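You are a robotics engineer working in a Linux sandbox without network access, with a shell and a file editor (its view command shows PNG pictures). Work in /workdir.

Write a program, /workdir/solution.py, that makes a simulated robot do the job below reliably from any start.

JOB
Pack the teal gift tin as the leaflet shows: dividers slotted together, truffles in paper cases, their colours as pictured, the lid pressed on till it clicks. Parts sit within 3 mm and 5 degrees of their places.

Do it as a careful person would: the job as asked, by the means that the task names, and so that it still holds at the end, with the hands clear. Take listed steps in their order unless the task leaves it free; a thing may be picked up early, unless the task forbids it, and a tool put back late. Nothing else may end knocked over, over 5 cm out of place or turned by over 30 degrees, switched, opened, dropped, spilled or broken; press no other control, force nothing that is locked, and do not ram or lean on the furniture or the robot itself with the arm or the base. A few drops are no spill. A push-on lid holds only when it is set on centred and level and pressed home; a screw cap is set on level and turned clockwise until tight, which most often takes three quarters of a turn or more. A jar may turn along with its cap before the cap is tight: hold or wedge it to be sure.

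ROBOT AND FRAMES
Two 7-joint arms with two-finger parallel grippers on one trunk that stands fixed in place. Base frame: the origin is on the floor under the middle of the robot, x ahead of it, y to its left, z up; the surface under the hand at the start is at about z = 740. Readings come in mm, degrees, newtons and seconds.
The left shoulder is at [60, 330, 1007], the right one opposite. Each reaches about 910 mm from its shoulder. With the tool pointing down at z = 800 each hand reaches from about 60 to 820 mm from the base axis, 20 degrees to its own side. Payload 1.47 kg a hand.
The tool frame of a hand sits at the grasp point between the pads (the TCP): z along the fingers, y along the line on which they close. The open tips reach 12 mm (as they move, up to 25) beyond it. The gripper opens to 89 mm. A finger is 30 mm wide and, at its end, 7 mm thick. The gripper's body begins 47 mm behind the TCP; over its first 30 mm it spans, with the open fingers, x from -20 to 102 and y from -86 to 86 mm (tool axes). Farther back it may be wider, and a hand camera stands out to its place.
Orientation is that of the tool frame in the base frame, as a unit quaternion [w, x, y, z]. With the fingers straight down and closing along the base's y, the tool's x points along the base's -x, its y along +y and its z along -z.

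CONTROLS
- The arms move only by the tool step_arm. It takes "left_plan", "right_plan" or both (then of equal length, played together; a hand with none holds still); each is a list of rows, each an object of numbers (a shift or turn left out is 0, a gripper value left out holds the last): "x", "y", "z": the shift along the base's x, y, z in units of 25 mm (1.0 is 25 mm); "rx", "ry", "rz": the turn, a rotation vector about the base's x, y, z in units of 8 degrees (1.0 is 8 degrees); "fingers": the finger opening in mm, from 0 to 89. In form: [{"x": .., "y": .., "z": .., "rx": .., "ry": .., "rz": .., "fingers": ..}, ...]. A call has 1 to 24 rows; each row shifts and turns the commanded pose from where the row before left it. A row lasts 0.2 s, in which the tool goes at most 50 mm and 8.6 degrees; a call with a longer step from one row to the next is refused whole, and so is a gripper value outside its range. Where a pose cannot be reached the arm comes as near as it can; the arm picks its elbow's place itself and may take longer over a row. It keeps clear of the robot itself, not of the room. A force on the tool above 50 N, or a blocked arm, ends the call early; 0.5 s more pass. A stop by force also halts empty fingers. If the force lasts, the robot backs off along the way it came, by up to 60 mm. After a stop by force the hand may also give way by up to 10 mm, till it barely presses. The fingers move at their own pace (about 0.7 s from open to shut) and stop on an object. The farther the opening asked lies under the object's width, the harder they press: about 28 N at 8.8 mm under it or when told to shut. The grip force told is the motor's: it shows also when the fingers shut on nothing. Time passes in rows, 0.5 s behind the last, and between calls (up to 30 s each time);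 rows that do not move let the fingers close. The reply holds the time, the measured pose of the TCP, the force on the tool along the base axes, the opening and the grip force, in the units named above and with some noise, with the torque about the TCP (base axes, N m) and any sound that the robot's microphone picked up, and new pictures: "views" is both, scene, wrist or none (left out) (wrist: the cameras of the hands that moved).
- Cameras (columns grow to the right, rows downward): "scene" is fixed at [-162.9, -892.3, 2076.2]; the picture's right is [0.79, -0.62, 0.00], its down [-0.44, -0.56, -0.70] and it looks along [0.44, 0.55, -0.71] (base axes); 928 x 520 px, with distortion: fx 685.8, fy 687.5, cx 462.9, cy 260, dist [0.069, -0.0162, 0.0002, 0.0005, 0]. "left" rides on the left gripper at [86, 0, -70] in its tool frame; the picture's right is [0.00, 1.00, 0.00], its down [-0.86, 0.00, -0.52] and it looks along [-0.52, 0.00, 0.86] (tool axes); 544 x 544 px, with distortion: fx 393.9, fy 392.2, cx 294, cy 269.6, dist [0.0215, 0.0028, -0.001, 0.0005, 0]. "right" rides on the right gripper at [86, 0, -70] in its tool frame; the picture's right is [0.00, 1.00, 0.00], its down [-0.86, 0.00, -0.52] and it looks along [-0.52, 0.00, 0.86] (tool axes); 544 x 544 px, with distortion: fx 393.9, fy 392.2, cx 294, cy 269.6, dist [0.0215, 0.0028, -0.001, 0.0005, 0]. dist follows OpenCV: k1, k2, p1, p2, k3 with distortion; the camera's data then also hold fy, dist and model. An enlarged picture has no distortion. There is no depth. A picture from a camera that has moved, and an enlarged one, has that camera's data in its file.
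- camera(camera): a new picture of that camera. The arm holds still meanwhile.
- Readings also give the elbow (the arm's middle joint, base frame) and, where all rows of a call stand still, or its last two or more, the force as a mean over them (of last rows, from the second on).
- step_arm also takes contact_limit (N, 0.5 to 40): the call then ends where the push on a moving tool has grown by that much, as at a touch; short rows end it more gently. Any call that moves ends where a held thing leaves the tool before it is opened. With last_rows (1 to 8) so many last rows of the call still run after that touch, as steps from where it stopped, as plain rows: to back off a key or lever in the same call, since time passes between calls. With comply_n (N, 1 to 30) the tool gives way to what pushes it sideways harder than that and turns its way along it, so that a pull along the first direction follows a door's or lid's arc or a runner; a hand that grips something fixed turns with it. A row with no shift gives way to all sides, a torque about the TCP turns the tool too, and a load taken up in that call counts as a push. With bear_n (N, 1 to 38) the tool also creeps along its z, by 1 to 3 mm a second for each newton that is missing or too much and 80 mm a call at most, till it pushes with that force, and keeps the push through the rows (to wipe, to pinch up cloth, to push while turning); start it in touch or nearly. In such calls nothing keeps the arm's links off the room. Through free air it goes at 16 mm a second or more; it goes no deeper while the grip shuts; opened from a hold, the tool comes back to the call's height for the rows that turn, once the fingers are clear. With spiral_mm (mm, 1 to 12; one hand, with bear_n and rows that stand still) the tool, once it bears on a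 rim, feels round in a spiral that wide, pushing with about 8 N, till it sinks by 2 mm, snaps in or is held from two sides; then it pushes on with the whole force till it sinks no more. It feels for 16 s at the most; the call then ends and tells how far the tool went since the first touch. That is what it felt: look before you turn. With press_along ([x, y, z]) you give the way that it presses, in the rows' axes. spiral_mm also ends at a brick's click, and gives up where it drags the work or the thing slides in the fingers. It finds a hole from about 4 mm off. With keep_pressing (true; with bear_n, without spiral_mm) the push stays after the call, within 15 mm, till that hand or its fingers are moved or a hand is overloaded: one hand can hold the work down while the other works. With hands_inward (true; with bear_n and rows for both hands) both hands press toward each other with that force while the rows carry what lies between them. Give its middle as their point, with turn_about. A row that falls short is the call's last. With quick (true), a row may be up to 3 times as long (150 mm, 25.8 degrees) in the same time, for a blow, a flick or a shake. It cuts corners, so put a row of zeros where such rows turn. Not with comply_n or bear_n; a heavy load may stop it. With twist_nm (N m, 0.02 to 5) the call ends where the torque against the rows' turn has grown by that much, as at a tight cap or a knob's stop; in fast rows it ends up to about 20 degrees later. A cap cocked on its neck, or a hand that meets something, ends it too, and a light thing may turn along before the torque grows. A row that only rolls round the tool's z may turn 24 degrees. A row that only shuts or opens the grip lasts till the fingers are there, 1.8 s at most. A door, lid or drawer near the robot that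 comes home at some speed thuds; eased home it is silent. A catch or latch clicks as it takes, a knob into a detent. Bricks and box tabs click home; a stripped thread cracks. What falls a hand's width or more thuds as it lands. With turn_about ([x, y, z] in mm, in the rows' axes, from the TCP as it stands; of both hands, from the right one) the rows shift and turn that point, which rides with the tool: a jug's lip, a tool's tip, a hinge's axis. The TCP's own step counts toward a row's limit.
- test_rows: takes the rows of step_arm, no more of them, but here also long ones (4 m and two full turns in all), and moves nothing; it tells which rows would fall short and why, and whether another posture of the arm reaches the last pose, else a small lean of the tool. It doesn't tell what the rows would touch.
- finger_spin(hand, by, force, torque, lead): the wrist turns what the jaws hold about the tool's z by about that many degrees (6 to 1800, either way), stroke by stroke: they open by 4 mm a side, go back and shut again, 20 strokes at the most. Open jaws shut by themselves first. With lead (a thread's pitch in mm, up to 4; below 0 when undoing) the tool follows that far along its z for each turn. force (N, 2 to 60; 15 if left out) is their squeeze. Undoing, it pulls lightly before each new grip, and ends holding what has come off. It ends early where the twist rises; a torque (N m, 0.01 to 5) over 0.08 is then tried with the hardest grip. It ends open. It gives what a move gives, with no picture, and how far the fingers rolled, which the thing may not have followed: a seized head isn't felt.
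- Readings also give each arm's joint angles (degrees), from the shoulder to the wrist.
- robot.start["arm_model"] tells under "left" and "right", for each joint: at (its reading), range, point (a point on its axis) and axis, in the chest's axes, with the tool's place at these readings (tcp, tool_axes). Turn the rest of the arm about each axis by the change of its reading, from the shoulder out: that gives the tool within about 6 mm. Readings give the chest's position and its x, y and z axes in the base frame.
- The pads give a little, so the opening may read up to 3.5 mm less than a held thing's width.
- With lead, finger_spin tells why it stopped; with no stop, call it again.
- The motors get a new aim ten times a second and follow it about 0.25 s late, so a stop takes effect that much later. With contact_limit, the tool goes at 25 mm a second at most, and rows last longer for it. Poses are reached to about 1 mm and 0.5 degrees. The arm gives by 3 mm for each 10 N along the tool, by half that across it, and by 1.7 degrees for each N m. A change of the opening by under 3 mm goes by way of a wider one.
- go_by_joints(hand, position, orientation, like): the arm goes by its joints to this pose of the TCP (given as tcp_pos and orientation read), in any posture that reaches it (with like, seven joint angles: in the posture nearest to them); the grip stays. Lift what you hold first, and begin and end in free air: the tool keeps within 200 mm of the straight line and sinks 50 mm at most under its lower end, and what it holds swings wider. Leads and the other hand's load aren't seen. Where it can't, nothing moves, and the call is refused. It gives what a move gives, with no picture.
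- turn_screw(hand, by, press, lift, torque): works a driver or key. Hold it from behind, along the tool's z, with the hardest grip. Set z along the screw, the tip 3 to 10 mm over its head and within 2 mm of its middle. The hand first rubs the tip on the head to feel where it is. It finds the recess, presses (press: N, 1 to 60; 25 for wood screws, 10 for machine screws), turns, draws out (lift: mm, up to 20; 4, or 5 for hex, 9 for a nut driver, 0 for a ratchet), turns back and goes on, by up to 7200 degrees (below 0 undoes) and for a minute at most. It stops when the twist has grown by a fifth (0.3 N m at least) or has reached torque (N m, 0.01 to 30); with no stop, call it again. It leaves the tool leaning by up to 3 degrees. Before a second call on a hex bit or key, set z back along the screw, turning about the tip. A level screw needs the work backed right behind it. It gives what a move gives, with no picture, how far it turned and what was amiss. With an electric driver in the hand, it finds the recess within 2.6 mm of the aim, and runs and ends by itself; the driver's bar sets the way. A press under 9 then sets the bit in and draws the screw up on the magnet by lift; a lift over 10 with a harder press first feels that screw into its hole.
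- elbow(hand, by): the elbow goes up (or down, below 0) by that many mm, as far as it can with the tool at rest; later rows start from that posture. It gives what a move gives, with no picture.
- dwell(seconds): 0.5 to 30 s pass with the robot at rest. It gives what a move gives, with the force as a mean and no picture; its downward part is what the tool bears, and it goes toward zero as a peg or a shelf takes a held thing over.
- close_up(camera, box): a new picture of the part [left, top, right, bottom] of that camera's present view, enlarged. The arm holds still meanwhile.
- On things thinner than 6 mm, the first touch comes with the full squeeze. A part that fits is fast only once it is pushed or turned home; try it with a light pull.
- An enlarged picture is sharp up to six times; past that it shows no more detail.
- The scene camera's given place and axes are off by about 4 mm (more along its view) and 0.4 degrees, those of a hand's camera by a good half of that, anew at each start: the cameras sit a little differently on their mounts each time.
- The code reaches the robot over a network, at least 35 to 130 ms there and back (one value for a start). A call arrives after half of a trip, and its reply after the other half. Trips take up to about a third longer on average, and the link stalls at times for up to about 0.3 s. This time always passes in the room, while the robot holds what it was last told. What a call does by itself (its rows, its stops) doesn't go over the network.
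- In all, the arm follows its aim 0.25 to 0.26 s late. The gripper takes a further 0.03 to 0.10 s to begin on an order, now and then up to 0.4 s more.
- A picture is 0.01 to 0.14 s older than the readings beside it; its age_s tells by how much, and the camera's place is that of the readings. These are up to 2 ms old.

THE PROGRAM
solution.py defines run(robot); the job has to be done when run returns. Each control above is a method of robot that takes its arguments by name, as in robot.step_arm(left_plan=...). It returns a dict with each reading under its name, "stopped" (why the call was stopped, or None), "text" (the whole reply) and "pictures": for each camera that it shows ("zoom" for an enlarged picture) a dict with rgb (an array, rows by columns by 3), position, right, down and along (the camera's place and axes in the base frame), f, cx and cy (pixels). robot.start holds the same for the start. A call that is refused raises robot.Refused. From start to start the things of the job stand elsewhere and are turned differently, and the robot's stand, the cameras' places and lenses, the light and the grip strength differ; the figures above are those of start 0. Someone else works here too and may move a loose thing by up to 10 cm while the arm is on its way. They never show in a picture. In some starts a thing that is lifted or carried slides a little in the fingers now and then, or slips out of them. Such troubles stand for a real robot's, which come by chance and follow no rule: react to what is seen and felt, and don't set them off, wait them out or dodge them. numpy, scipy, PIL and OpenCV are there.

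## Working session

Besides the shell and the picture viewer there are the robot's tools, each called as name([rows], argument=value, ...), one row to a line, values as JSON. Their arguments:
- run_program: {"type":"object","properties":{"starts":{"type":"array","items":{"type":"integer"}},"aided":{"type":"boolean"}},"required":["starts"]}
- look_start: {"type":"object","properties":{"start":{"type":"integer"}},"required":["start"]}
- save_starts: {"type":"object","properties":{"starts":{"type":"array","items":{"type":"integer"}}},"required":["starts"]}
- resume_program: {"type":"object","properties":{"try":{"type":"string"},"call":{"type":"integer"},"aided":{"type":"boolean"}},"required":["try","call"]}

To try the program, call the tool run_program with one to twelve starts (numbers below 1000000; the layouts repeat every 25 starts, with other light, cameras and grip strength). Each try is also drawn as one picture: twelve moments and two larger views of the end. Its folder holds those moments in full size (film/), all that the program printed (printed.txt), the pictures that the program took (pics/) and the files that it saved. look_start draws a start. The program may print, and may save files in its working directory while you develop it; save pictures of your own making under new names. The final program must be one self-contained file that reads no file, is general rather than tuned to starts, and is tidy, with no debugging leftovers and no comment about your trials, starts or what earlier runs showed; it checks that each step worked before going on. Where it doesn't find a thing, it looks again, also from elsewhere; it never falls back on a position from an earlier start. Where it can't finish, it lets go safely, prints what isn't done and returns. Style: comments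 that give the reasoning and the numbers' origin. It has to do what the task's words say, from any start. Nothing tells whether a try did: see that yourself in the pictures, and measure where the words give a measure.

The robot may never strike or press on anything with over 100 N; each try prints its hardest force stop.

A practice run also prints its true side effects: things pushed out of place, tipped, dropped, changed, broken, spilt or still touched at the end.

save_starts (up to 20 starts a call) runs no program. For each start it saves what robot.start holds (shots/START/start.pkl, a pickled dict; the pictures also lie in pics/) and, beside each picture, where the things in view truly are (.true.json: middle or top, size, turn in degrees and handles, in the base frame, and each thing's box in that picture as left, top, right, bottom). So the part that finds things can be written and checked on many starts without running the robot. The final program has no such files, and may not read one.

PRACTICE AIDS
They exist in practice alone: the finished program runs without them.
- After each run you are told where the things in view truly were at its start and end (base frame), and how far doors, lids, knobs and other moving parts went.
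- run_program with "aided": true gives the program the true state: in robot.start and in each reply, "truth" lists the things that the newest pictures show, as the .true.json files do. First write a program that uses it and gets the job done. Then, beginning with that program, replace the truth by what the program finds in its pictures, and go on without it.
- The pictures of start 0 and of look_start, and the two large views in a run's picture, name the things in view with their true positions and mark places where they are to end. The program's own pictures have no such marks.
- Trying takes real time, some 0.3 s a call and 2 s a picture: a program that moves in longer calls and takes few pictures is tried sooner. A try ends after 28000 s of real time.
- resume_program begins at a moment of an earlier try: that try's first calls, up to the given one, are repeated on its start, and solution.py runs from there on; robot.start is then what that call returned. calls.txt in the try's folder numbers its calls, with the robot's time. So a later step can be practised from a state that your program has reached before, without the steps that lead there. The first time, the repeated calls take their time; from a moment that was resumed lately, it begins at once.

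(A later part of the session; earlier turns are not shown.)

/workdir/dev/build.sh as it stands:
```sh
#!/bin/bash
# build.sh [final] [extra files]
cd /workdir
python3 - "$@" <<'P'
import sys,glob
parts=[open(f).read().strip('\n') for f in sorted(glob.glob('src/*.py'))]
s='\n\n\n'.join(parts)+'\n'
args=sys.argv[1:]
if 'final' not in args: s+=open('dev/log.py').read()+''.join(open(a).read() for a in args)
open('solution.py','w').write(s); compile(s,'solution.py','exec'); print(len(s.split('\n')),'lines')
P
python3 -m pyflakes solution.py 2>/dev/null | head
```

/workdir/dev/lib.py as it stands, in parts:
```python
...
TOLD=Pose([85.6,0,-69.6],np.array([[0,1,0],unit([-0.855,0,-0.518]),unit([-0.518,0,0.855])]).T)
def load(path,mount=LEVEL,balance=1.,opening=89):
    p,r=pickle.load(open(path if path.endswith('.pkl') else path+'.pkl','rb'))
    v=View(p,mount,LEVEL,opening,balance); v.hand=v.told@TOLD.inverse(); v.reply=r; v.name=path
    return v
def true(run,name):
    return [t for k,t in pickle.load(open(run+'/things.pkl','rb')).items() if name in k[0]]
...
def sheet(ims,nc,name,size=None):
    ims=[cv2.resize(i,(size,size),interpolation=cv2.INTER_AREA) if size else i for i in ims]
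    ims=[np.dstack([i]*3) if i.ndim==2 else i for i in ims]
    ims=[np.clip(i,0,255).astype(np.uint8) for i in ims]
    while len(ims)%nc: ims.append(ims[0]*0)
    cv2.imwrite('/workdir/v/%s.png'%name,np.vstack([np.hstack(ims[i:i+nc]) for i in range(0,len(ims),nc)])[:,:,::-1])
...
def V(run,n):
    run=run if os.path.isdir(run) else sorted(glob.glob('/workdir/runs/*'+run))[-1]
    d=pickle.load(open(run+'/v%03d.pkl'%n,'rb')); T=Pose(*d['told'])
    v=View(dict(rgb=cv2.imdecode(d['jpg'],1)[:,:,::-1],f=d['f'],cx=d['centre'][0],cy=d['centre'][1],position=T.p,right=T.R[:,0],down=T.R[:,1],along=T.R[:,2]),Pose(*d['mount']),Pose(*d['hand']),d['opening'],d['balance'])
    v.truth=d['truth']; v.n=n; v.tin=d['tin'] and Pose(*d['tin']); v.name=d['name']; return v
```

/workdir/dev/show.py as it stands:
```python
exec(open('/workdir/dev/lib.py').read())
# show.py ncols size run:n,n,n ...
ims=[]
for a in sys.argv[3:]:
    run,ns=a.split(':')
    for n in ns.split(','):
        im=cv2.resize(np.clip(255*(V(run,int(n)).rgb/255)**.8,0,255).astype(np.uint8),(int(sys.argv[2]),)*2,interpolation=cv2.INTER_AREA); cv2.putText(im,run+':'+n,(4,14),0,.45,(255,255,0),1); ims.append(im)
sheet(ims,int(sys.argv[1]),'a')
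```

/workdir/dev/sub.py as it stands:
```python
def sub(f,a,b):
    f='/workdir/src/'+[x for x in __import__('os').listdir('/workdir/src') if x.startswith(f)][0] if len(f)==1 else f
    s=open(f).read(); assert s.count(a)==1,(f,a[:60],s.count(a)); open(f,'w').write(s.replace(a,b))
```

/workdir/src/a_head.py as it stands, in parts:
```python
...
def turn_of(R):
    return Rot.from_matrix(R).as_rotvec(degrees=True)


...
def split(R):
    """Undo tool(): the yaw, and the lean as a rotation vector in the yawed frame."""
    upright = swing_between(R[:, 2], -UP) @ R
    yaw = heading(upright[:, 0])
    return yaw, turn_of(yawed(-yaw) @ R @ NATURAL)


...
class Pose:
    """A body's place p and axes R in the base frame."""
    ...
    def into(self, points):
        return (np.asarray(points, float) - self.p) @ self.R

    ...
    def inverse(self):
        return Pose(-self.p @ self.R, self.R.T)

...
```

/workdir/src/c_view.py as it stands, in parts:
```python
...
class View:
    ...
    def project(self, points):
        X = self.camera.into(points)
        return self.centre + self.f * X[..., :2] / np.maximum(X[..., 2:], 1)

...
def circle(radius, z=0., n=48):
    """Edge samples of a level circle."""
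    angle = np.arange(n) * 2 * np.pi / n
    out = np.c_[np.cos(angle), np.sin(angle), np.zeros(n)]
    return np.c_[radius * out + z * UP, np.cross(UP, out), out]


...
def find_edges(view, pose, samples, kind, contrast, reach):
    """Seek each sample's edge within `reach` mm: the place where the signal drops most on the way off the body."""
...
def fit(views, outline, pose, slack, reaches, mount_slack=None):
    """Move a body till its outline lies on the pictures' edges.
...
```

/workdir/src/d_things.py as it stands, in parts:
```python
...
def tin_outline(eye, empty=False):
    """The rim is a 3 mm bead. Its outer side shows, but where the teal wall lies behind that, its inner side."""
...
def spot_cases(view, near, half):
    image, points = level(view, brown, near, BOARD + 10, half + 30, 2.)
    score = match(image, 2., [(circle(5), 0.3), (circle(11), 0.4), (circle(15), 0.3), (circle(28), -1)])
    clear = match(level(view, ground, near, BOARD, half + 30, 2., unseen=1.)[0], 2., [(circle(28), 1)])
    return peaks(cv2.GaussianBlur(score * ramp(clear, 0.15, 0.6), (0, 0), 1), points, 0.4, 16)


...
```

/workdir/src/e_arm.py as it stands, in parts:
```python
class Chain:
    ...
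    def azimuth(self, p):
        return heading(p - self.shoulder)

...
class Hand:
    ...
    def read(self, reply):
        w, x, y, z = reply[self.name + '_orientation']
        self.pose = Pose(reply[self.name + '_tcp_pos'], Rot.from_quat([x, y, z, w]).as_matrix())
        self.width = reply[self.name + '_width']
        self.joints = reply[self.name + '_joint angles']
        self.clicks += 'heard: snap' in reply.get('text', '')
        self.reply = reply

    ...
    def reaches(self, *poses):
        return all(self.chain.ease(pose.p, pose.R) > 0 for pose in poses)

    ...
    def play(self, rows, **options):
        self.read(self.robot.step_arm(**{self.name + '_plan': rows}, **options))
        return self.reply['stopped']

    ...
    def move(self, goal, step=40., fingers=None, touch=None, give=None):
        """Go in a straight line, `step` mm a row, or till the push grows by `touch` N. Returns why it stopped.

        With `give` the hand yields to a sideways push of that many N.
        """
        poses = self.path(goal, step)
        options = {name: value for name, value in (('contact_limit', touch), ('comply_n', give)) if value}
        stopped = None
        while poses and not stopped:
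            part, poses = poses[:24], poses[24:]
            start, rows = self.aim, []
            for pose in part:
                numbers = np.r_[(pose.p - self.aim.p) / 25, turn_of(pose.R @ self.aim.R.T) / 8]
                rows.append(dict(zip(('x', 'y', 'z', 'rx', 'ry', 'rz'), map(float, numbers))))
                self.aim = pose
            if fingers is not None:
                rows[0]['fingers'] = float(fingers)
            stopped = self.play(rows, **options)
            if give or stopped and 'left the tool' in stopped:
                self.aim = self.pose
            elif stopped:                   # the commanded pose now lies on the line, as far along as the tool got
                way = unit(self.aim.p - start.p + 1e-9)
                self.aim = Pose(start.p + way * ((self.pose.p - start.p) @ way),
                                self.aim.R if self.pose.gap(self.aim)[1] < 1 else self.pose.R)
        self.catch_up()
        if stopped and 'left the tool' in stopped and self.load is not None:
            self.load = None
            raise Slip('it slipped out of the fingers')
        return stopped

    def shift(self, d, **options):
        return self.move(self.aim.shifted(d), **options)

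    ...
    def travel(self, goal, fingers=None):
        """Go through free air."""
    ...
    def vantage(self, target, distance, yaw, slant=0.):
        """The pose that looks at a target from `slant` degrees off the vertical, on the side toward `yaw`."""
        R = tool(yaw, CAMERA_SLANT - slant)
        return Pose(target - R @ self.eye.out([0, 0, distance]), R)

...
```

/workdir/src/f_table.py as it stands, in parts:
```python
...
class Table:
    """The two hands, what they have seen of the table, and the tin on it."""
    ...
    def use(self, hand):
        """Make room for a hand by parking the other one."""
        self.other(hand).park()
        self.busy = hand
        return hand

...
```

```bash
cd /workdir && cat > dev/t_x.py <<'E'
exec(open('/workdir/dev/lib.py').read())
run=sys.argv[1]; ns=list(map(int,sys.argv[2].split(',')))
for tz in (0,1):
    vs=[V(run,n) for n in ns]
    for v in vs: v.camera=v.told
    pose,share=fit(vs,lambda e:tin_outline(e,empty=True),vs[0].tin,[9,9,3*tz,0.2+2*tz,0.2+2*tz,5],[7,4,2,1.2,1.2],mount_slack=[4,4,7,.5,.5,.5])
    m=vs[0].told.inverse()@vs[0].camera
    print(pose.p,pose.yaw,pose.tilt,share,m.p,turn_of(m.R),[t for t in vs[0].truth if 'gift' in t['name']][0]['centre'])
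ims=[]
for v in vs:
    im=np.clip(255*(v.rgb/255)**.8,0,255).astype(np.uint8).copy()
    for s,k,c in tin_outline(pose.into(v.camera.p),True):
        P,normal,offset,seen,good=find_edges(v,pose,s,k,c,1.2)
        mm=offset*v.camera.into(P)[:,2]/v.f
        print(v.n,seen.sum(),good.sum(),(good&(abs(mm)<.45)).sum())
        for u,se,g,o in zip(v.project(P),seen,good,mm):
            if se: cv2.circle(im,(int(u[0]),int(u[1])),2,(0,255,0) if g and abs(o)<.45 else (255,255,0) if g else (255,0,0),-1)
    ims.append(im)
sheet(ims,3,'a',450)
E
rm -f v/a.png; python3 dev/t_x.py 022_start11 7,8,9,10,11,12; grep -n "paper case\|fit_case\|fetch\|survey" runs/022_start0/log.txt | tail -32 | cut -c1-220
```

```text
[589.21  59.44 753.5 ] -90.3247756873833 0.1729659660401231 0.7287234042553191 [0.24 2.36 4.22] [ 0.21 -0.26  0.24] [589.0, 60.0, 776.0]
[589.2   59.41 752.57] -89.95299019457464 0.1914002316548147 0.7447937933850551 [0.35 1.14 5.23] [-0.03 -0.27 -0.14] [589.0, 60.0, 776.0]
7 362 358 354
8 448 440 436
9 369 341 254
10 448 299 107
11 448 440 411
12 373 362 258
133: 480.6 c282   = follow_tin  left -> (True v055) <572.9,-57.9,753.5 y0.4 t0.1> TRUE paper case [520.0, -83.0, 830.0] y90.0 t1
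137: 496.6 c295  = done paper case 4 v056 True [-0.4  0.3] t0
138: 496.6 c295  = done paper case 5 v056 False None
139: 496.6 c295  > take paper case 5
140: 501.4 c297   = fit_case (v057) (<476.7,99.6,761.6 y179.2 t61.5> 0.75) TRUE paper case [465.0, 100.0, 756.0] y130.0 t72
141: 504.2 c299   = fit_case (v057 v058) (<474.5,99.7,754.3 y-180.0 t70.6> 0.79) TRUE paper case [465.0, 100.0, 756.0] y130.0 t72
142: 504.2 c299   > fetch paper case 5 left <474.5,99.7,754.3 y-180.0 t70.6>
148: 556.8 c320   = fit_case (v059) (<533.8,58.5,753.5 y0.0 t0.0> 0.97) TRUE paper case [534.0, 58.0, 763.0] y-49.0 t0
152: 566.5 c327  > put paper case 5 left
153: 567.9 c329   = follow_tin  left -> (True v060) <572.5,-58.2,753.5 y0.4 t0.1> TRUE paper case [574.0, -83.0, 830.0] y-49.0 t1
157: 579.0 c337  = done paper case 5 v061 True [-0.2 -0.2] t0
158: 579.0 c337  = done paper case 6 v061 False None
159: 579.0 c337  > take paper case 6
161: 602.8 c350   > survey 
162: 624.8 c363   = survey -> None <573.2,-57.9,753.5 y0.4 t0.1> v71
163: 629.3 c365   = fit_case (v072) (<730.4,157.0,755.9 y-179.7 t51.1> 0.37) TRUE paper case [860.0, 264.0, 757.0] y-88.0 t73
164: 633.0 c367   = fit_case (v072 v073) (<729.2,159.6,772.5 y180.0 t0.0> 0.24) TRUE paper case [860.0, 264.0, 757.0] y-88.0 t73
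165: 636.4 c369   > survey 
166: 655.2 c381   = survey -> None <573.2,-57.9,753.5 y0.4 t0.1> v79
167: 661.5 c385  ! take Lost('no paper case is to be seen')
169: 664.2 c387  = done paper case 6 v082 False None
170: 664.2 c387  > take paper case 6
171: 664.2 c387   > survey 
172: 683.6 c399   = survey -> None <572.9,-58.3,753.5 y0.4 t0.1> v87
173: 688.1 c401   = fit_case (v088) (<725.5,157.0,754.5 y-179.3 t52.9> 0.39) TRUE paper case [860.0, 264.0, 757.0] y-88.0 t73
174: 691.8 c403   = fit_case (v088 v089) (<710.8,154.5,753.1 y-176.3 t86.3> 0.32) TRUE paper case [860.0, 264.0, 757.0] y-88.0 t73
175: 706.0 c409   > survey 
177: 730.1 c425   = survey -> None <572.9,-58.3,753.5 y0.4 t0.1> v96
178: 734.5 c427   = fit_case (v097) (<714.5,154.3,758.2 y-166.6 t84.6> 0.38) TRUE paper case [860.0, 264.0, 757.0] y-88.0 t73
179: 738.2 c429   = fit_case (v097 v098) (<717.8,152.5,752.1 y-2.6 t57.6> 0.32) TRUE paper case [860.0, 264.0, 757.0] y-88.0 t73
180: 741.5 c431  ! take Lost('no paper case is to be seen')
182: 744.4 c433  = done paper case 6 v100 False None
```

View /workdir/v/a.png

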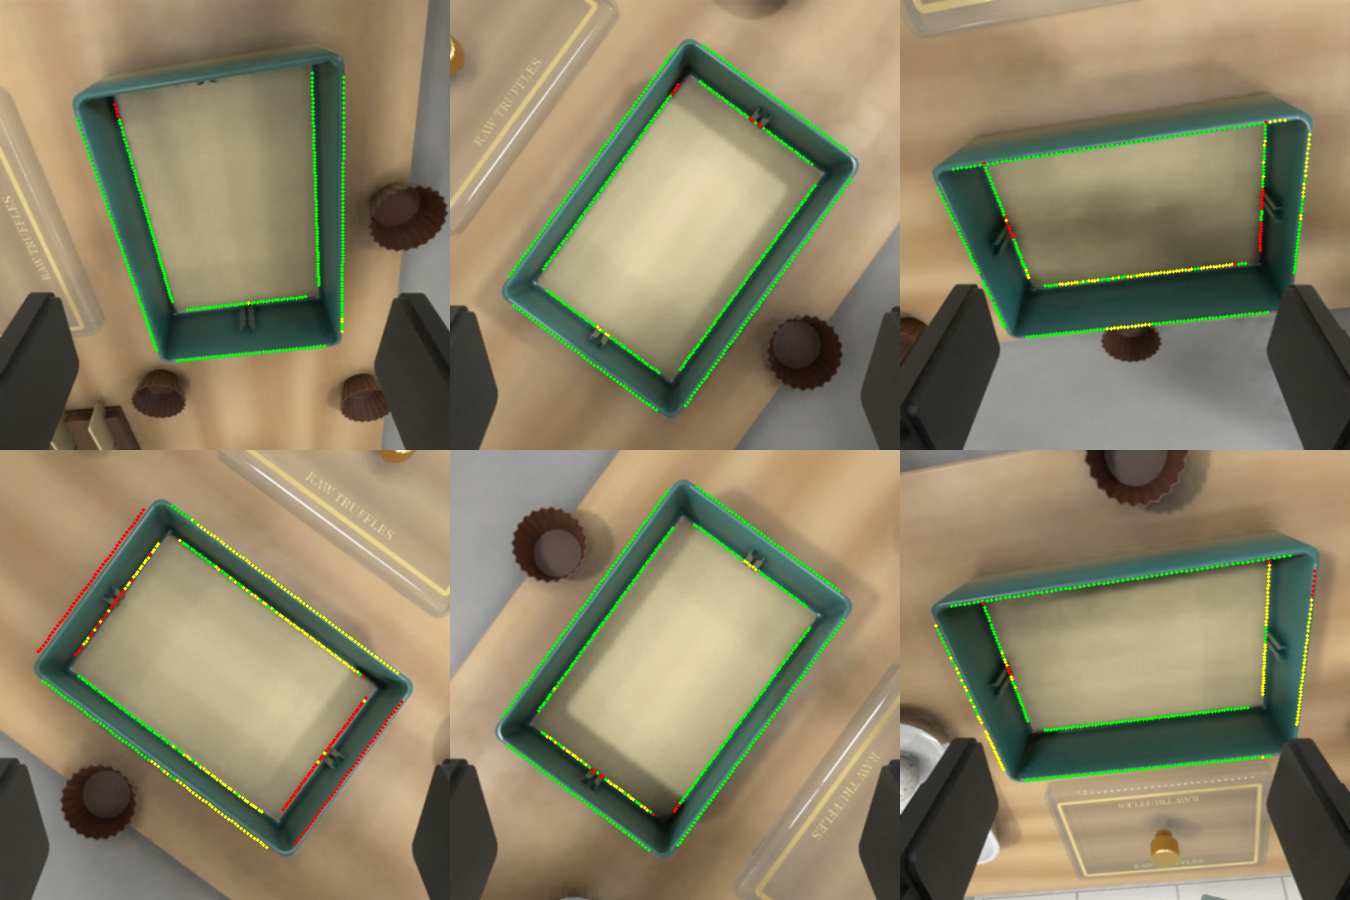

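```bash
cd /workdir && cat > dev/t_x.py <<'E'
exec(open('/workdir/dev/lib.py').read())
run=sys.argv[1]; ns=list(map(int,sys.argv[2].split(','))); al=list(map(int,sys.argv[3].split(',')))
vs=[V(run,n) for n in ns]
for v in vs: v.camera=v.told
pose,share=fit(vs,lambda e:tin_outline(e,empty=True),vs[0].tin,[9,9,0,0.2,0.2,5],[7,4,2,1.2,1.2],mount_slack=[4,4,7,.5,.5,.5])
m=vs[0].told.inverse()@vs[0].camera
print(pose.p,pose.yaw,pose.tilt,share,m.p,turn_of(m.R))
for n in al:
    v=V(run,n); v.camera=v.told@m
    p,s=fit([v],lambda e:tin_outline(e,empty=True),pose,[9,9,5,0,0,5],[5,3,1.2,1.2])
    e=v.hand.inverse()@v.told
    print(n,(p.p-pose.p),round(p.yaw-pose.yaw,2),round(s,2),v.hand.p,np.array(split(v.hand.R)[0]),split(v.hand.R)[1],e.p,[t for t in v.truth if 'gift' in t['name']][0]['centre'])
E
python3 dev/t_x.py 022_start11 7,8,11 7,8,9,10,11,12,14,15,16,17,18,19,21,22,23,24,25,26; sed -n 15,30p runs/022_start11/calls.txt | cut -c1-250
```

```text
[589.14  59.3  753.5 ] -90.39932071127164 0.1644619753545664 0.9721780604133545 [-0.01  1.24  4.29] [ 0.01 -0.18  0.34]
7 [ 0.08  0.15 -0.3 ] -0.02 0.98 [587.9  36.5 889.8] -98.51167779636219 [ 0.1  -0.24  0.  ] [ 86.5   -0.38 -69.74] [589.0, 60.0, 776.0]
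8 [-0.04  0.02 -0.11] 0.01 0.97 [570.1  87.9 935.3] -53.82168646770749 [ -0.07 -31.13   0.  ] [ 85.94  -0.03 -69.24] [589.0, 60.0, 776.0]
9 [ 0.44 -0.2   0.24] -0.15 0.79 [604.7  56.9 871.8] -8.604022254544232 [ 0.26 -0.44  0.  ] [ 86.02   0.5  -69.34] [589.0, 60.0, 776.0]
10 [ 0.7  -1.41  0.4 ] 0.22 0.98 [562.3  36.9 935.8] 36.681734335440204 [ -0.24 -31.33   0.  ] [ 84.88   1.94 -69.72] [589.0, 60.0, 776.0]
11 [ 0.01 -0.    0.38] -0.01 0.97 [614.1  29.5 934.5] 126.17831353229252 [  0.08 -31.18   0.  ] [ 84.82  -0.17 -70.23] [589.0, 60.0, 776.0]
12 [-0.63  1.05 -0.02] -0.06 0.95 [578.7  62.1 873.3] 171.51027589740204 [ 0.24 -0.1   0.  ] [ 85.07  -0.83 -69.15] [589.0, 60.0, 776.0]
14 [-0.11  1.09 -0.08] 0.14 0.99 [589.7  37.8 888.6] -98.92169651703311 [ 0.04 -0.48 -0.  ] [ 86.15   0.09 -69.47] [589.0, 60.0, 776.0]
15 [-0.05 -0.23 -0.39] -0.03 0.97 [570.   89.2 934.9] -53.44944632733726 [ -0.17 -31.14   0.  ] [ 85.73   0.14 -69.47] [589.0, 60.0, 776.0]
16 [ 0.15 -0.74 -0.41] -0.09 0.89 [604.3  57.6 871.6] -8.946812918722408 [ 0.03 -0.34 -0.  ] [ 86.04   0.46 -69.59] [589.0, 60.0, 776.0]
17 [ 0.67 -0.72  0.29] -0.1 0.98 [561.5  37.4 934.7] 36.30541177330231 [ -0.29 -31.06   0.  ] [ 85.32   1.22 -69.9 ] [589.0, 60.0, 776.0]
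18 [ 0.25 -0.17  0.07] -0.0 0.96 [614.3  31.  934.6] 126.39066064838507 [ -0.13 -31.41  -0.  ] [ 84.61  -0.12 -70.19] [589.0, 60.0, 776.0]
19 [ 1.21 -0.82  0.97] 0.04 0.95 [579.6  62.2 872.2] 171.62459097543302 [-0.11 -0.12  0.  ] [ 85.21  -0.87 -70.12] [589.0, 60.0, 776.0]
21 [0.22 0.4  0.32] -0.01 0.98 [587.8  35.4 889.9] -98.76012091012733 [-0.22 -0.26  0.  ] [ 86.51  -0.46 -69.51] [589.0, 60.0, 776.0]
22 [-0.28 -0.22 -0.18] 0.01 0.97 [570.1  88.1 935.2] -53.927710533629636 [ -0.04 -31.12   0.  ] [ 86.16   0.32 -69.12] [589.0, 60.0, 776.0]
23 [ 0.11 -0.21 -0.43] -0.1 0.84 [604.7  55.6 872.2] -8.8325668859171 [ 0.01 -0.11 -0.  ] [ 85.94   0.52 -69.33] [589.0, 60.0, 776.0]
24 [-0.37 -0.05 -0.08] -0.03 0.98 [561.4  36.1 935.2] 36.15535501283173 [  0.05 -31.24   0.  ] [ 85.07   0.53 -69.68] [589.0, 60.0, 776.0]
25 [ 0.63 -0.16 -0.25] 0.04 0.97 [614.3  28.3 935.4] 126.4443042117102 [  0.01 -31.18  -0.  ] [ 84.76  -0.21 -69.68] [589.0, 60.0, 776.0]
26 [-0.9   0.97  0.55] 0.08 0.96 [580.   59.7 871.6] 171.0531870812776 [-0.1  -0.24 -0.  ] [ 85.78  -0.18 -69.95] [589.0, 60.0, 776.0]
15 27.1 s close_up
16 38.9 s step_arm
17 43.0 s step_arm
18 43.0 s close_up
19 46.4 s step_arm
20 46.4 s close_up
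21 49.0 s step_arm
22 49.0 s close_up
23 51.6 s step_arm
24 51.7 s close_up
25 54.7 s step_arm
26 54.7 s close_up
27 57.4 s step_arm
28 57.4 s close_up
29 62.4 s step_arm
30 66.8 s go_by_joints
```

```bash
cd /workdir && cat > dev/t_x.py <<'E'
exec(open('/workdir/dev/lib.py').read())
for run in sorted(glob.glob('runs/022_*')):
    D={'left':[],'right':[]}
    for f in sorted(glob.glob(run+'/v*.pkl')):
        d=pickle.load(open(f,'rb')); e=Pose(*d['hand']).inverse()@Pose(*d['told']); D[d['name']].append(np.r_[e.p,turn_of(e.R@TOLD.R.T)])
    for k,x in D.items():
        x=np.array(x); dv=x-np.median(x,0); print(run[5:],k,len(x),'mm p50/90/max',np.percentile(np.linalg.norm(dv[:,:3],axis=1),[50,90,100]),'deg',np.percentile(np.linalg.norm(dv[:,3:],axis=1),[50,90,100]))
E
python3 dev/t_x.py; ls runs/022_start11/ | grep -v pkl; ls runs/022_start11/pics | head -5; cat runs/022_start11/pics/$(ls runs/022_start11/pics | grep json | sed -n 12p)
```

```text
022_start0 left 74 mm p50/90/max [0.48 1.08 2.14] deg [0.1  0.16 0.21]
022_start0 right 26 mm p50/90/max [0.5  1.3  1.61] deg [0.09 0.22 0.26]
022_start1 left 59 mm p50/90/max [0.43 0.8  1.46] deg [0.1  0.14 0.19]
022_start1 right 46 mm p50/90/max [0.63 1.51 2.17] deg [0.09 0.17 0.27]
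022_start10 left 50 mm p50/90/max [0.48 1.04 1.83] deg [0.09 0.15 0.19]
022_start10 right 36 mm p50/90/max [0.97 1.6  2.44] deg [0.11 0.17 0.29]
022_start11 left 7 mm p50/90/max [0.19 0.32 0.41] deg [0.07 0.11 0.14]
022_start11 right 20 mm p50/90/max [0.9  1.17 1.96] deg [0.1  0.16 0.2 ]
022_start12 left 87 mm p50/90/max [0.48 0.88 1.71] deg [0.09 0.18 0.21]
022_start12 right 37 mm p50/90/max [0.7  1.25 1.47] deg [0.12 0.19 0.27]
022_start14 left 53 mm p50/90/max [0.58 1.   1.38] deg [0.1  0.17 0.35]
022_start14 right 40 mm p50/90/max [0.66 1.1  2.16] deg [0.09 0.19 0.26]
022_start2 left 52 mm p50/90/max [0.45 0.79 1.51] deg [0.08 0.14 0.19]
022_start2 right 38 mm p50/90/max [0.63 1.31 1.79] deg [0.11 0.17 0.24]
022_start3 left 85 mm p50/90/max [0.48 1.03 1.88] deg [0.1  0.2  0.46]
022_start3 right 46 mm p50/90/max [0.58 1.46 2.9 ] deg [0.09 0.15 0.38]
022_start5 left 32 mm p50/90/max [0.44 0.82 1.23] deg [0.09 0.12 0.17]
022_start5 right 10 mm p50/90/max [0.73 1.4  1.84] deg [0.09 0.1  0.12]
022_start6 left 40 mm p50/90/max [0.49 0.9  1.19] deg [0.1  0.17 0.23]
022_start6 right 15 mm p50/90/max [0.46 1.42 1.58] deg [0.09 0.13 0.14]
022_start7 left 54 mm p50/90/max [0.51 0.89 1.94] deg [0.1  0.15 0.21]
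022_start7 right 12 mm p50/90/max [0.54 1.59 1.72] deg [0.09 0.17 0.18]
022_start8 left 51 mm p50/90/max [0.43 0.74 1.6 ] deg [0.1  0.18 0.33]
022_start8 right 35 mm p50/90/max [0.45 0.9  1.37] deg [0.1  0.18 0.24]
calls.txt
film
film.png
log.txt
pics
printed.txt
solution.py
000_left.json
000_left.png
000_right.json
000_right.png
000_scene.json
{"position": [689.1, 43.3, 941.8], "right": [-0.1504, -0.9886, -0.0033], "down": [-0.8501, 0.1276, 0.5108], "along": [-0.5046, 0.0797, -0.8597], "f": 419.0, "cx": 279.3, "cy": 269.9, "age_s": 0.127}
```

```bash
cd /workdir && cat > dev/x_settle.py <<'E'
def _run(robot):
    table=Table(robot)
    target=np.array([590,60,778.])
    for hand in table.hands[::-1]:
        table.use(hand)
        for aside, distance, slant in ((-135, 210, 31), (-90, 260, 0), (-45, 190, 31), (0, 260, 0), (45, 230, 45),(90, 260, 0), (135, 190, 31)):
            pose = hand.vantage(target, distance, hand.chain.azimuth(target) + aside, slant)
            if hand.reaches(pose):
                hand.travel(pose, fingers=89); P=[hand.pose]
                for k in range(3):
                    hand.read(robot.dwell(seconds=0.5)); P.append(hand.pose)
                print(hand.name,aside,' | '.join('%s %s'%((q.p-P[-1].p).round(1),turn_of(q.R@P[-1].R.T).round(2)) for q in P[:-1]))
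        for k in range(5):
            hand.shift(np.array([1.,-1,0])*(k%3+.5),); P=[hand.pose]
            for k in range(2):
                hand.read(robot.dwell(seconds=0.5)); P.append(hand.pose)
            print(' small',' | '.join('%s'%((q.p-P[-1].p).round(1)) for q in P[:-1]))
E
dev/build.sh dev/x_settle.py
```

```text
1686 lines
```

run_program(starts=[11], aided=true)

```text
start 11: the program ran to its end; ended at 123 s after 86 calls; force stops 0; side effects: none; picture: runs/023_start11/film.png
truly, at the start (base frame, mm): gift tin middle [589.0, 60.0, 776.0], turned -90.0 degrees; long divider middle [795.0, 275.0, 771.0], turned -90.0 degrees; short divider middle [723.0, 275.0, 771.0], turned -90.0 degrees; short divider middle [759.0, 275.0, 771.0], turned -90.0 degrees; paper case middle [507.0, 242.0, 763.0], turned 125.0 degrees; dark truffle middle [714.0, -117.0, 774.0], turned -90.0 degrees; paper case middle [667.0, 214.0, 763.0], turned 147.0 degrees; coconut truffle middle [654.0, -117.0, 774.0], turned -40.0 degrees; paper case middle [742.0, 403.0, 763.0], turned -83.0 degrees; pistachio truffle middle [714.0, -233.0, 774.0], turned 10.0 degrees; paper case middle [512.0, 390.0, 763.0], turned -82.0 degrees; pistachio truffle middle [654.0, -175.0, 774.0], turned 60.0 degrees; paper case middle [618.0, 344.0, 763.0], turned -164.0 degrees; coconut truffle middle [654.0, -233.0, 774.0], turned 110.0 degrees; paper case middle [492.0, 75.0, 763.0], turned -117.0 degrees; dark truffle middle [714.0, -175.0, 774.0], turned 160.0 degrees
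truly, at the end (base frame, mm): gift tin middle [589.0, 60.0, 776.0], turned -90.0 degrees; long divider middle [795.0, 275.0, 771.0], turned -90.0 degrees; short divider middle [723.0, 275.0, 771.0], turned -90.0 degrees; short divider middle [759.0, 275.0, 771.0], turned -90.0 degrees; paper case middle [507.0, 242.0, 763.0], turned 125.0 degrees; dark truffle middle [714.0, -117.0, 774.0], turned -90.0 degrees; paper case middle [667.0, 214.0, 763.0], turned 147.0 degrees; coconut truffle middle [654.0, -117.0, 774.0], turned -40.0 degrees; paper case middle [742.0, 403.0, 763.0], turned -83.0 degrees; pistachio truffle middle [714.0, -233.0, 774.0], turned 10.0 degrees; paper case middle [512.0, 390.0, 763.0], turned -82.0 degrees; pistachio truffle middle [654.0, -175.0, 774.0], turned 60.0 degrees; paper case middle [618.0, 344.0, 763.0], turned -164.0 degrees; coconut truffle middle [654.0, -233.0, 774.0], turned 110.0 degrees; paper case middle [492.0, 75.0, 763.0], turned -117.0 degrees; dark truffle middle [714.0, -175.0, 774.0], turned 160.0 degrees
right -135 [ 0.8 -0.6 -1.2] [-0.22  0.26 -0.41] | [0.  0.  0.1] [0. 0. 0.] | [ 0.  -0.1  0. ] [0. 0. 0.]
right -90 [ 0.3 -0.3  0.3] [-0.03  0.01  0.1 ] | [0. 0. 0.] [0. 0. 0.] | [0. 0. 0.] [0. 0. 0.]
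right -45 [ 0.2 -0.3  0.4] [0.12 0.11 0.11] | [ 0.  -0.1  0. ] [0. 0. 0.] | [0. 0. 0.] [0. 0. 0.]
right 0 [-0.4  1.2  0. ] [0. 0. 0.] | [0. 0. 0.] [0. 0. 0.] | [0. 0. 0.] [0. 0. 0.]
right 90 [-0.1  0.1 -0.1] [-0.08  0.01  0.18] | [ 0.1  0.  -0.1] [0. 0. 0.] | [0.1 0.  0. ] [0. 0. 0.]
right 135 [ 0.4 -0.3  0.1] [0. 0. 0.] | [0. 0. 0.] [0. 0. 0.] | [0. 0. 0.] [0. 0. 0.]
 small [ 0.   0.5 -0.2] | [0.1 0.  0. ]
 small [ 0.1 -0.2 -0.1] | [0. 0. 0.]
 small [ 0.1 -0.1  0. ] | [0.  0.1 0. ]
 small [0. 0. 0.] | [0. 0. 0.]
 small [ 0.1 -0.3 -0.2] | [ 0.  -0.1  0.1]
left -135 [0.5 0.1 0.4] [-0.11 -0.02 -0.24] | [0. 0. 0.] [0. 0. 0.] | [0. 0. 0.] [0. 0. 0.]
left -90 [ 0.  -0.5  0.3] [0. 0. 0.] | [0. 0. 0.] [0. 0. 0.] | [0. 0. 0.] [0. 0. 0.]
left -45 [ 0.  -0.1 -0.3] [-0.16 -0.03  0.09] | [0. 0. 0.] [0. 0. 0.] | [ 0.   0.  -0.1] [0. 0. 0.]
left 0 [-0.3  0.   0.2] [-0.03  0.01  0.11] | [0. 0. 0.] [0. 0. 0.] | [0. 0. 0.] [0. 0. 0.]
left 45 [ 0.  -0.1 -0.1] [0. 0. 0.] | [0. 0. 0.] [0. 0. 0.] | [0. 0. 0.] [0. 0. 0.]
left 90 [-0.1  0.7 -0.6] [ 0.06 -0.    0.27] | [ 0.   0.  -0.1] [0. 0. 0.] | [0. 0. 0.] [0. 0. 0.]
left 135 [0.2 0.1 0.3] [-0.16 -0.03 -0.  ] | [0. 0. 0.] [0. 0. 0.] | [0. 0. 0.] [0. 0. 0.]
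 small [-0.2  0.  -0.2] | [0.  0.  0.1]
 small [ 0.1 -0.2  0.1] | [0. 0. 0.]
 small [0.1 0.  0. ] | [0. 0. 0.]
 small [ 0.  -0.1  0. ] | [0. 0. 0.]
 small [0.2 0.  0.1] | [0. 0. 0.]
t=123 calls=86 pics=0
```

```bash
cd /workdir && python3 - <<'E'
exec(open('dev/sub.py').read())
sub('e',"part, poses = poses[:24], poses[24:]","part, poses = poses[:22], poses[22:]")
sub('e',"""            stopped = self.play(rows, **options)
""","""            if not poses and not give:      # the arm creeps on by a millimetre, which would spoil readings and pictures
                rows += [{'z': 0.}] * 2
            stopped = self.play(rows, **options)
""")
E
grep -n "plan_tin\|move_tin\|push\|approach\|grip\|find_tin ->" runs/022_start5/log.txt | head -12 | cut -c1-200; grep -n "plan_tin\|move_tin\|push\|approach\|grip\|find_tin ->\|\*" runs/022_start6/log.txt | head -24 | cut -c1-200
cat > dev/t_x.py <<'E'
exec(open('/workdir/dev/lib.py').read())
import json
for s in range(25):
    f=glob.glob('/workdir/shots/%d/pics/*scene.true.json'%s)
    if not f: print(s,'none'); continue
    T=json.load(open(f[0])); T=T['things'] if isinstance(T,dict) else T
    t=[t for t in T if 'gift' in t['name']]
    h=[t for t in T if 'long' in t['name']]
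    print(s,t and (t[0]['centre'],t[0]['yaw'],t[0]['tilt']),h and h[0]['centre'])
E
python3 dev/t_x.py; rm -f v/a.png; python3 dev/show.py 4 400 022_start5:1,3,4,6 022_start6:1,3,4,6
```

```text
6:  28.5 c15   = find_tin -> None <483.8,136.1,753.5 y-1.6 t0.0> v6
9:  51.7 c27   = plan_tin  left <lambda> -> (<547.8,88.1,753.5 y-1.6 t0.0> 3.00) 
10:  51.7 c27   > move_tin  <547.8,88.1,753.5 y-1.6 t0.0> 3.00
11:  72.3 c30    = approach right <482.3,82.6,812.8 y-1.6 t0.0> -> -0.66 err [-0.3  1.7]
12:  73.4 c31    = grip right 0 -> 2.90 25.2N
13:  78.4 c33    = push right tips [540.6  38.7 789.4] short by -1.9
14:  80.4 c35    = grip right 14 -> 14.00 0.1N
15:  80.4 c35   = move_tin -> None <547.8,88.1,753.5 y-1.6 t0.0> v11
17:  88.0 c39   = find_tin -> None <541.3,89.4,753.5 y-1.4 t0.0> v12
23: 145.9 c70    = find_tin -> None <540.9,89.7,753.5 y-1.4 t0.0> v26
25: 173.7 c87    = find_tin -> None <540.8,89.3,753.5 y-1.4 t0.0> v34
27: 202.8 c103   = find_tin -> None <541.1,89.5,753.5 y-1.4 t0.0> v42
6:  32.3 c16   = find_tin -> None <509.4,4.9,753.5 y-31.4 t0.0> v6
9:  58.5 c28   = plan_tin  left <lambda> -> (<557.4,44.9,753.5 y-31.4 t0.0> 3.00) 
10:  58.5 c28   > move_tin  <557.4,44.9,753.5 y-31.4 t0.0> 3.00
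11:  75.3 c30    = approach left <481.5,-40.7,812.8 y-31.4 t0.0> -> 0.94 err [-3.2 -0.7]
12:  76.4 c31    = grip left 0 -> 2.80 23.0N
13:  78.7 c33    = push left tips [485.  -36.1 791.9] short by 0.6
14:  80.8 c35    = grip left 14 -> 14.20 0.0N
15:  80.8 c35   = move_tin -> None <557.4,44.9,753.5 y-31.4 t0.0> v11
17:  83.5 c38   = find_tin -> None <513.3,9.1,753.5 y-31.3 t0.0> v12
20: 108.0 c54   = plan_tin  left <lambda> -> (<553.3,49.1,753.5 y-31.3 t0.0> 3.00) 
21: 108.0 c54   > move_tin  <553.3,49.1,753.5 y-31.3 t0.0> 3.00
22: 125.8 c57    = approach left <485.5,-36.6,812.8 y-31.3 t0.0> -> 0.24 err [-1.  -2.9]
23: 127.0 c58    = grip left 0 -> 3.30 22.7N
24: 129.0 c60    = push left tips [486.8 -36.  791.9] short by 0.6
25: 131.5 c62    = grip left 14 -> 14.20 0.0N
26: 131.5 c62   = move_tin -> None <553.3,49.1,753.5 y-31.3 t0.0> v17
28: 134.2 c65   = find_tin -> None <513.6,9.0,753.5 y-31.0 t0.0> v18
31: 156.4 c80   = plan_tin  left <lambda> -> (<553.6,49.0,753.5 y-31.0 t0.0> 3.00) 
32: 156.4 c80   > move_tin  <553.6,49.0,753.5 y-31.0 t0.0> 3.00
33: 173.4 c82    = approach left <486.0,-36.8,812.8 y-31.0 t0.0> -> 1.04 err [-1.1  0. ]
34: 174.4 c83    = grip left 0 -> 3.10 23.5N
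35: 176.5 c85    = push left tips [488.1 -33.4 791.4] short by 0.1
36: 178.5 c87    = grip left 14 -> 14.20 0.1N
37: 178.5 c87   = move_tin -> None <553.6,49.0,753.5 y-31.0 t0.0> v23
0 ([588.0, -62.0, 776.0], -179.0, 0) [795.0, 175.0, 771.0]
1 ([590.0, -65.0, 776.0], 20.0, 0) [836.0, 161.0, 771.0]
2 ([503.0, 33.0, 775.0], 89.0, 2) [795.0, 325.0, 771.0]
3 ([481.0, -78.0, 776.0], -83.0, 0) [745.0, 275.0, 771.0]
4 ([503.0, 9.0, 776.0], -65.0, 0) [745.0, 225.0, 771.0]
5 ([485.0, 139.0, 775.0], -1.0, 2) [795.0, 325.0, 771.0]
6 ([509.0, 5.0, 775.0], -31.0, 2) [795.0, 175.0, 771.0]
7 ([531.0, 186.0, 776.0], -2.0, 0) [745.0, 375.0, 771.0]
8 ([589.0, 10.0, 776.0], -90.0, 0) [795.0, 225.0, 771.0]
9 ([539.0, 10.0, 776.0], -90.0, 0) [745.0, 225.0, 771.0]
10 ([506.0, 31.0, 776.0], 25.0, 0) [745.0, 225.0, 771.0]
11 ([589.0, 60.0, 776.0], -90.0, 0) [795.0, 275.0, 771.0]
12 ([480.0, 116.0, 775.0], 175.0, 1) [745.0, 275.0, 771.0]
13 ([519.0, 53.0, 776.0], -2.0, 0) [745.0, 225.0, 771.0]
14 ([589.0, -40.0, 776.0], -90.0, 0) [795.0, 175.0, 771.0]
15 ([555.0, 119.0, 776.0], -113.0, 0) [795.0, 325.0, 771.0]
16 ([505.0, 27.0, 776.0], -55.0, 0) [795.0, 325.0, 771.0]
17 ([460.0, -18.0, 775.0], -174.0, 1) [745.0, 225.0, 771.0]
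18 ([528.0, 141.0, 776.0], -101.0, 0) [741.0, 383.0, 771.0]
19 ([539.0, 110.0, 776.0], -90.0, 0) [745.0, 325.0, 771.0]
20 ([513.0, 74.0, 776.0], 113.0, 0) [745.0, 275.0, 771.0]
21 ([589.0, 60.0, 776.0], -90.0, 0) [795.0, 275.0, 771.0]
22 ([529.0, 101.0, 776.0], 49.0, 0) [795.0, 325.0, 771.0]
23 ([539.0, 10.0, 776.0], -90.0, 0) [745.0, 225.0, 771.0]
24 ([452.0, 36.0, 776.0], 63.0, 0) [745.0, 325.0, 771.0]
```

View /workdir/v/a.png

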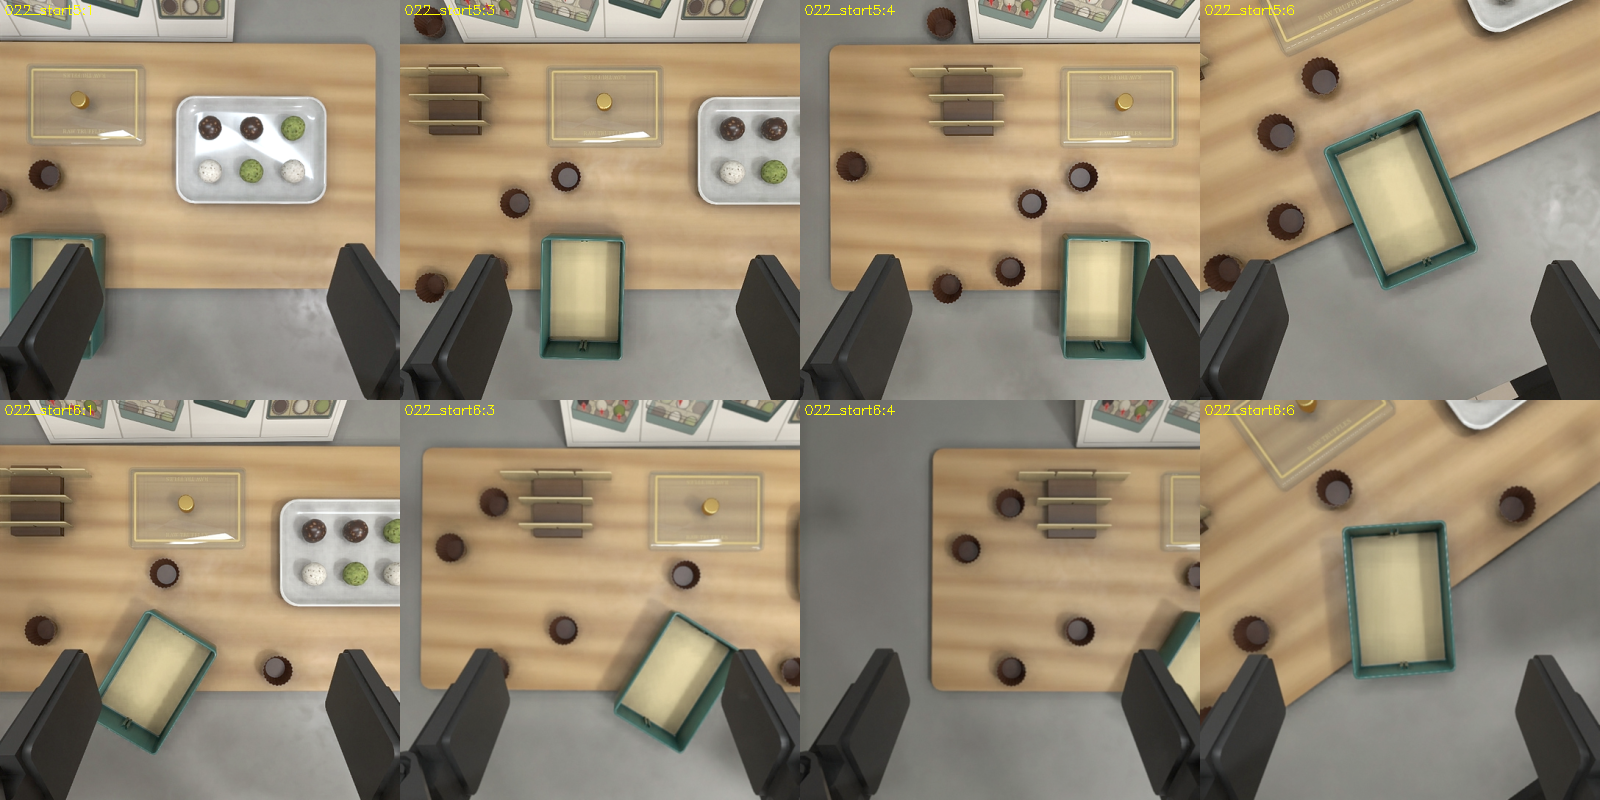

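```bash
cd /workdir && rm -f v/a.png; python3 dev/show.py 4 400 022_start0:3,4,5,70,71,77,78,79; cat > dev/t_x.py <<'E'
exec(open('/workdir/dev/lib.py').read())
for n in (3,4,5,9,10,11,69,70,71,77,78,79):
    v=V('022_start0',n); print(n,[(round(float(s),2),p.round()) for s,p in spot_cases(v,v.camera.p,260) if p[0]>700])
E
python3 dev/t_x.py
```

```text
3 [(0.91, array([857., 265., 764.])), (0.48, array([783., 197., 764.])), (0.47, array([783., 165., 764.])), (0.41, array([735., 157., 764.]))]
4 [(0.92, array([855., 266., 764.])), (0.56, array([783., 194., 764.])), (0.56, array([783., 162., 764.]))]
5 [(0.91, array([854., 268., 764.])), (0.54, array([782., 160., 764.])), (0.53, array([784., 196., 764.]))]
9 [(0.56, array([ 716., -230.,  764.]))]
10 [(0.43, array([784., 193., 764.])), (0.43, array([746., 193., 764.])), (0.43, array([744., 161., 764.])), (0.41, array([784., 163., 764.]))]
11 [(0.52, array([784., 196., 764.])), (0.42, array([784., 162., 764.])), (0.41, array([744., 196., 764.])), (0.41, array([746., 162., 764.]))]
69 [(0.9, array([858., 262., 764.])), (0.52, array([728., 154., 764.])), (0.48, array([728., 196., 764.]))]
70 [(0.9, array([858., 265., 764.])), (0.5, array([726., 197., 764.])), (0.49, array([726., 155., 764.]))]
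71 [(0.88, array([859., 266., 764.])), (0.47, array([725., 198., 764.])), (0.43, array([725., 174., 764.]))]
77 [(0.9, array([859., 263., 764.])), (0.49, array([727., 155., 764.])), (0.46, array([727., 197., 764.]))]
78 [(0.92, array([858., 265., 764.])), (0.49, array([726., 197., 764.])), (0.48, array([726., 155., 764.]))]
79 [(0.9, array([858., 266., 764.])), (0.49, array([726., 196., 764.])), (0.46, array([726., 154., 764.]))]
```

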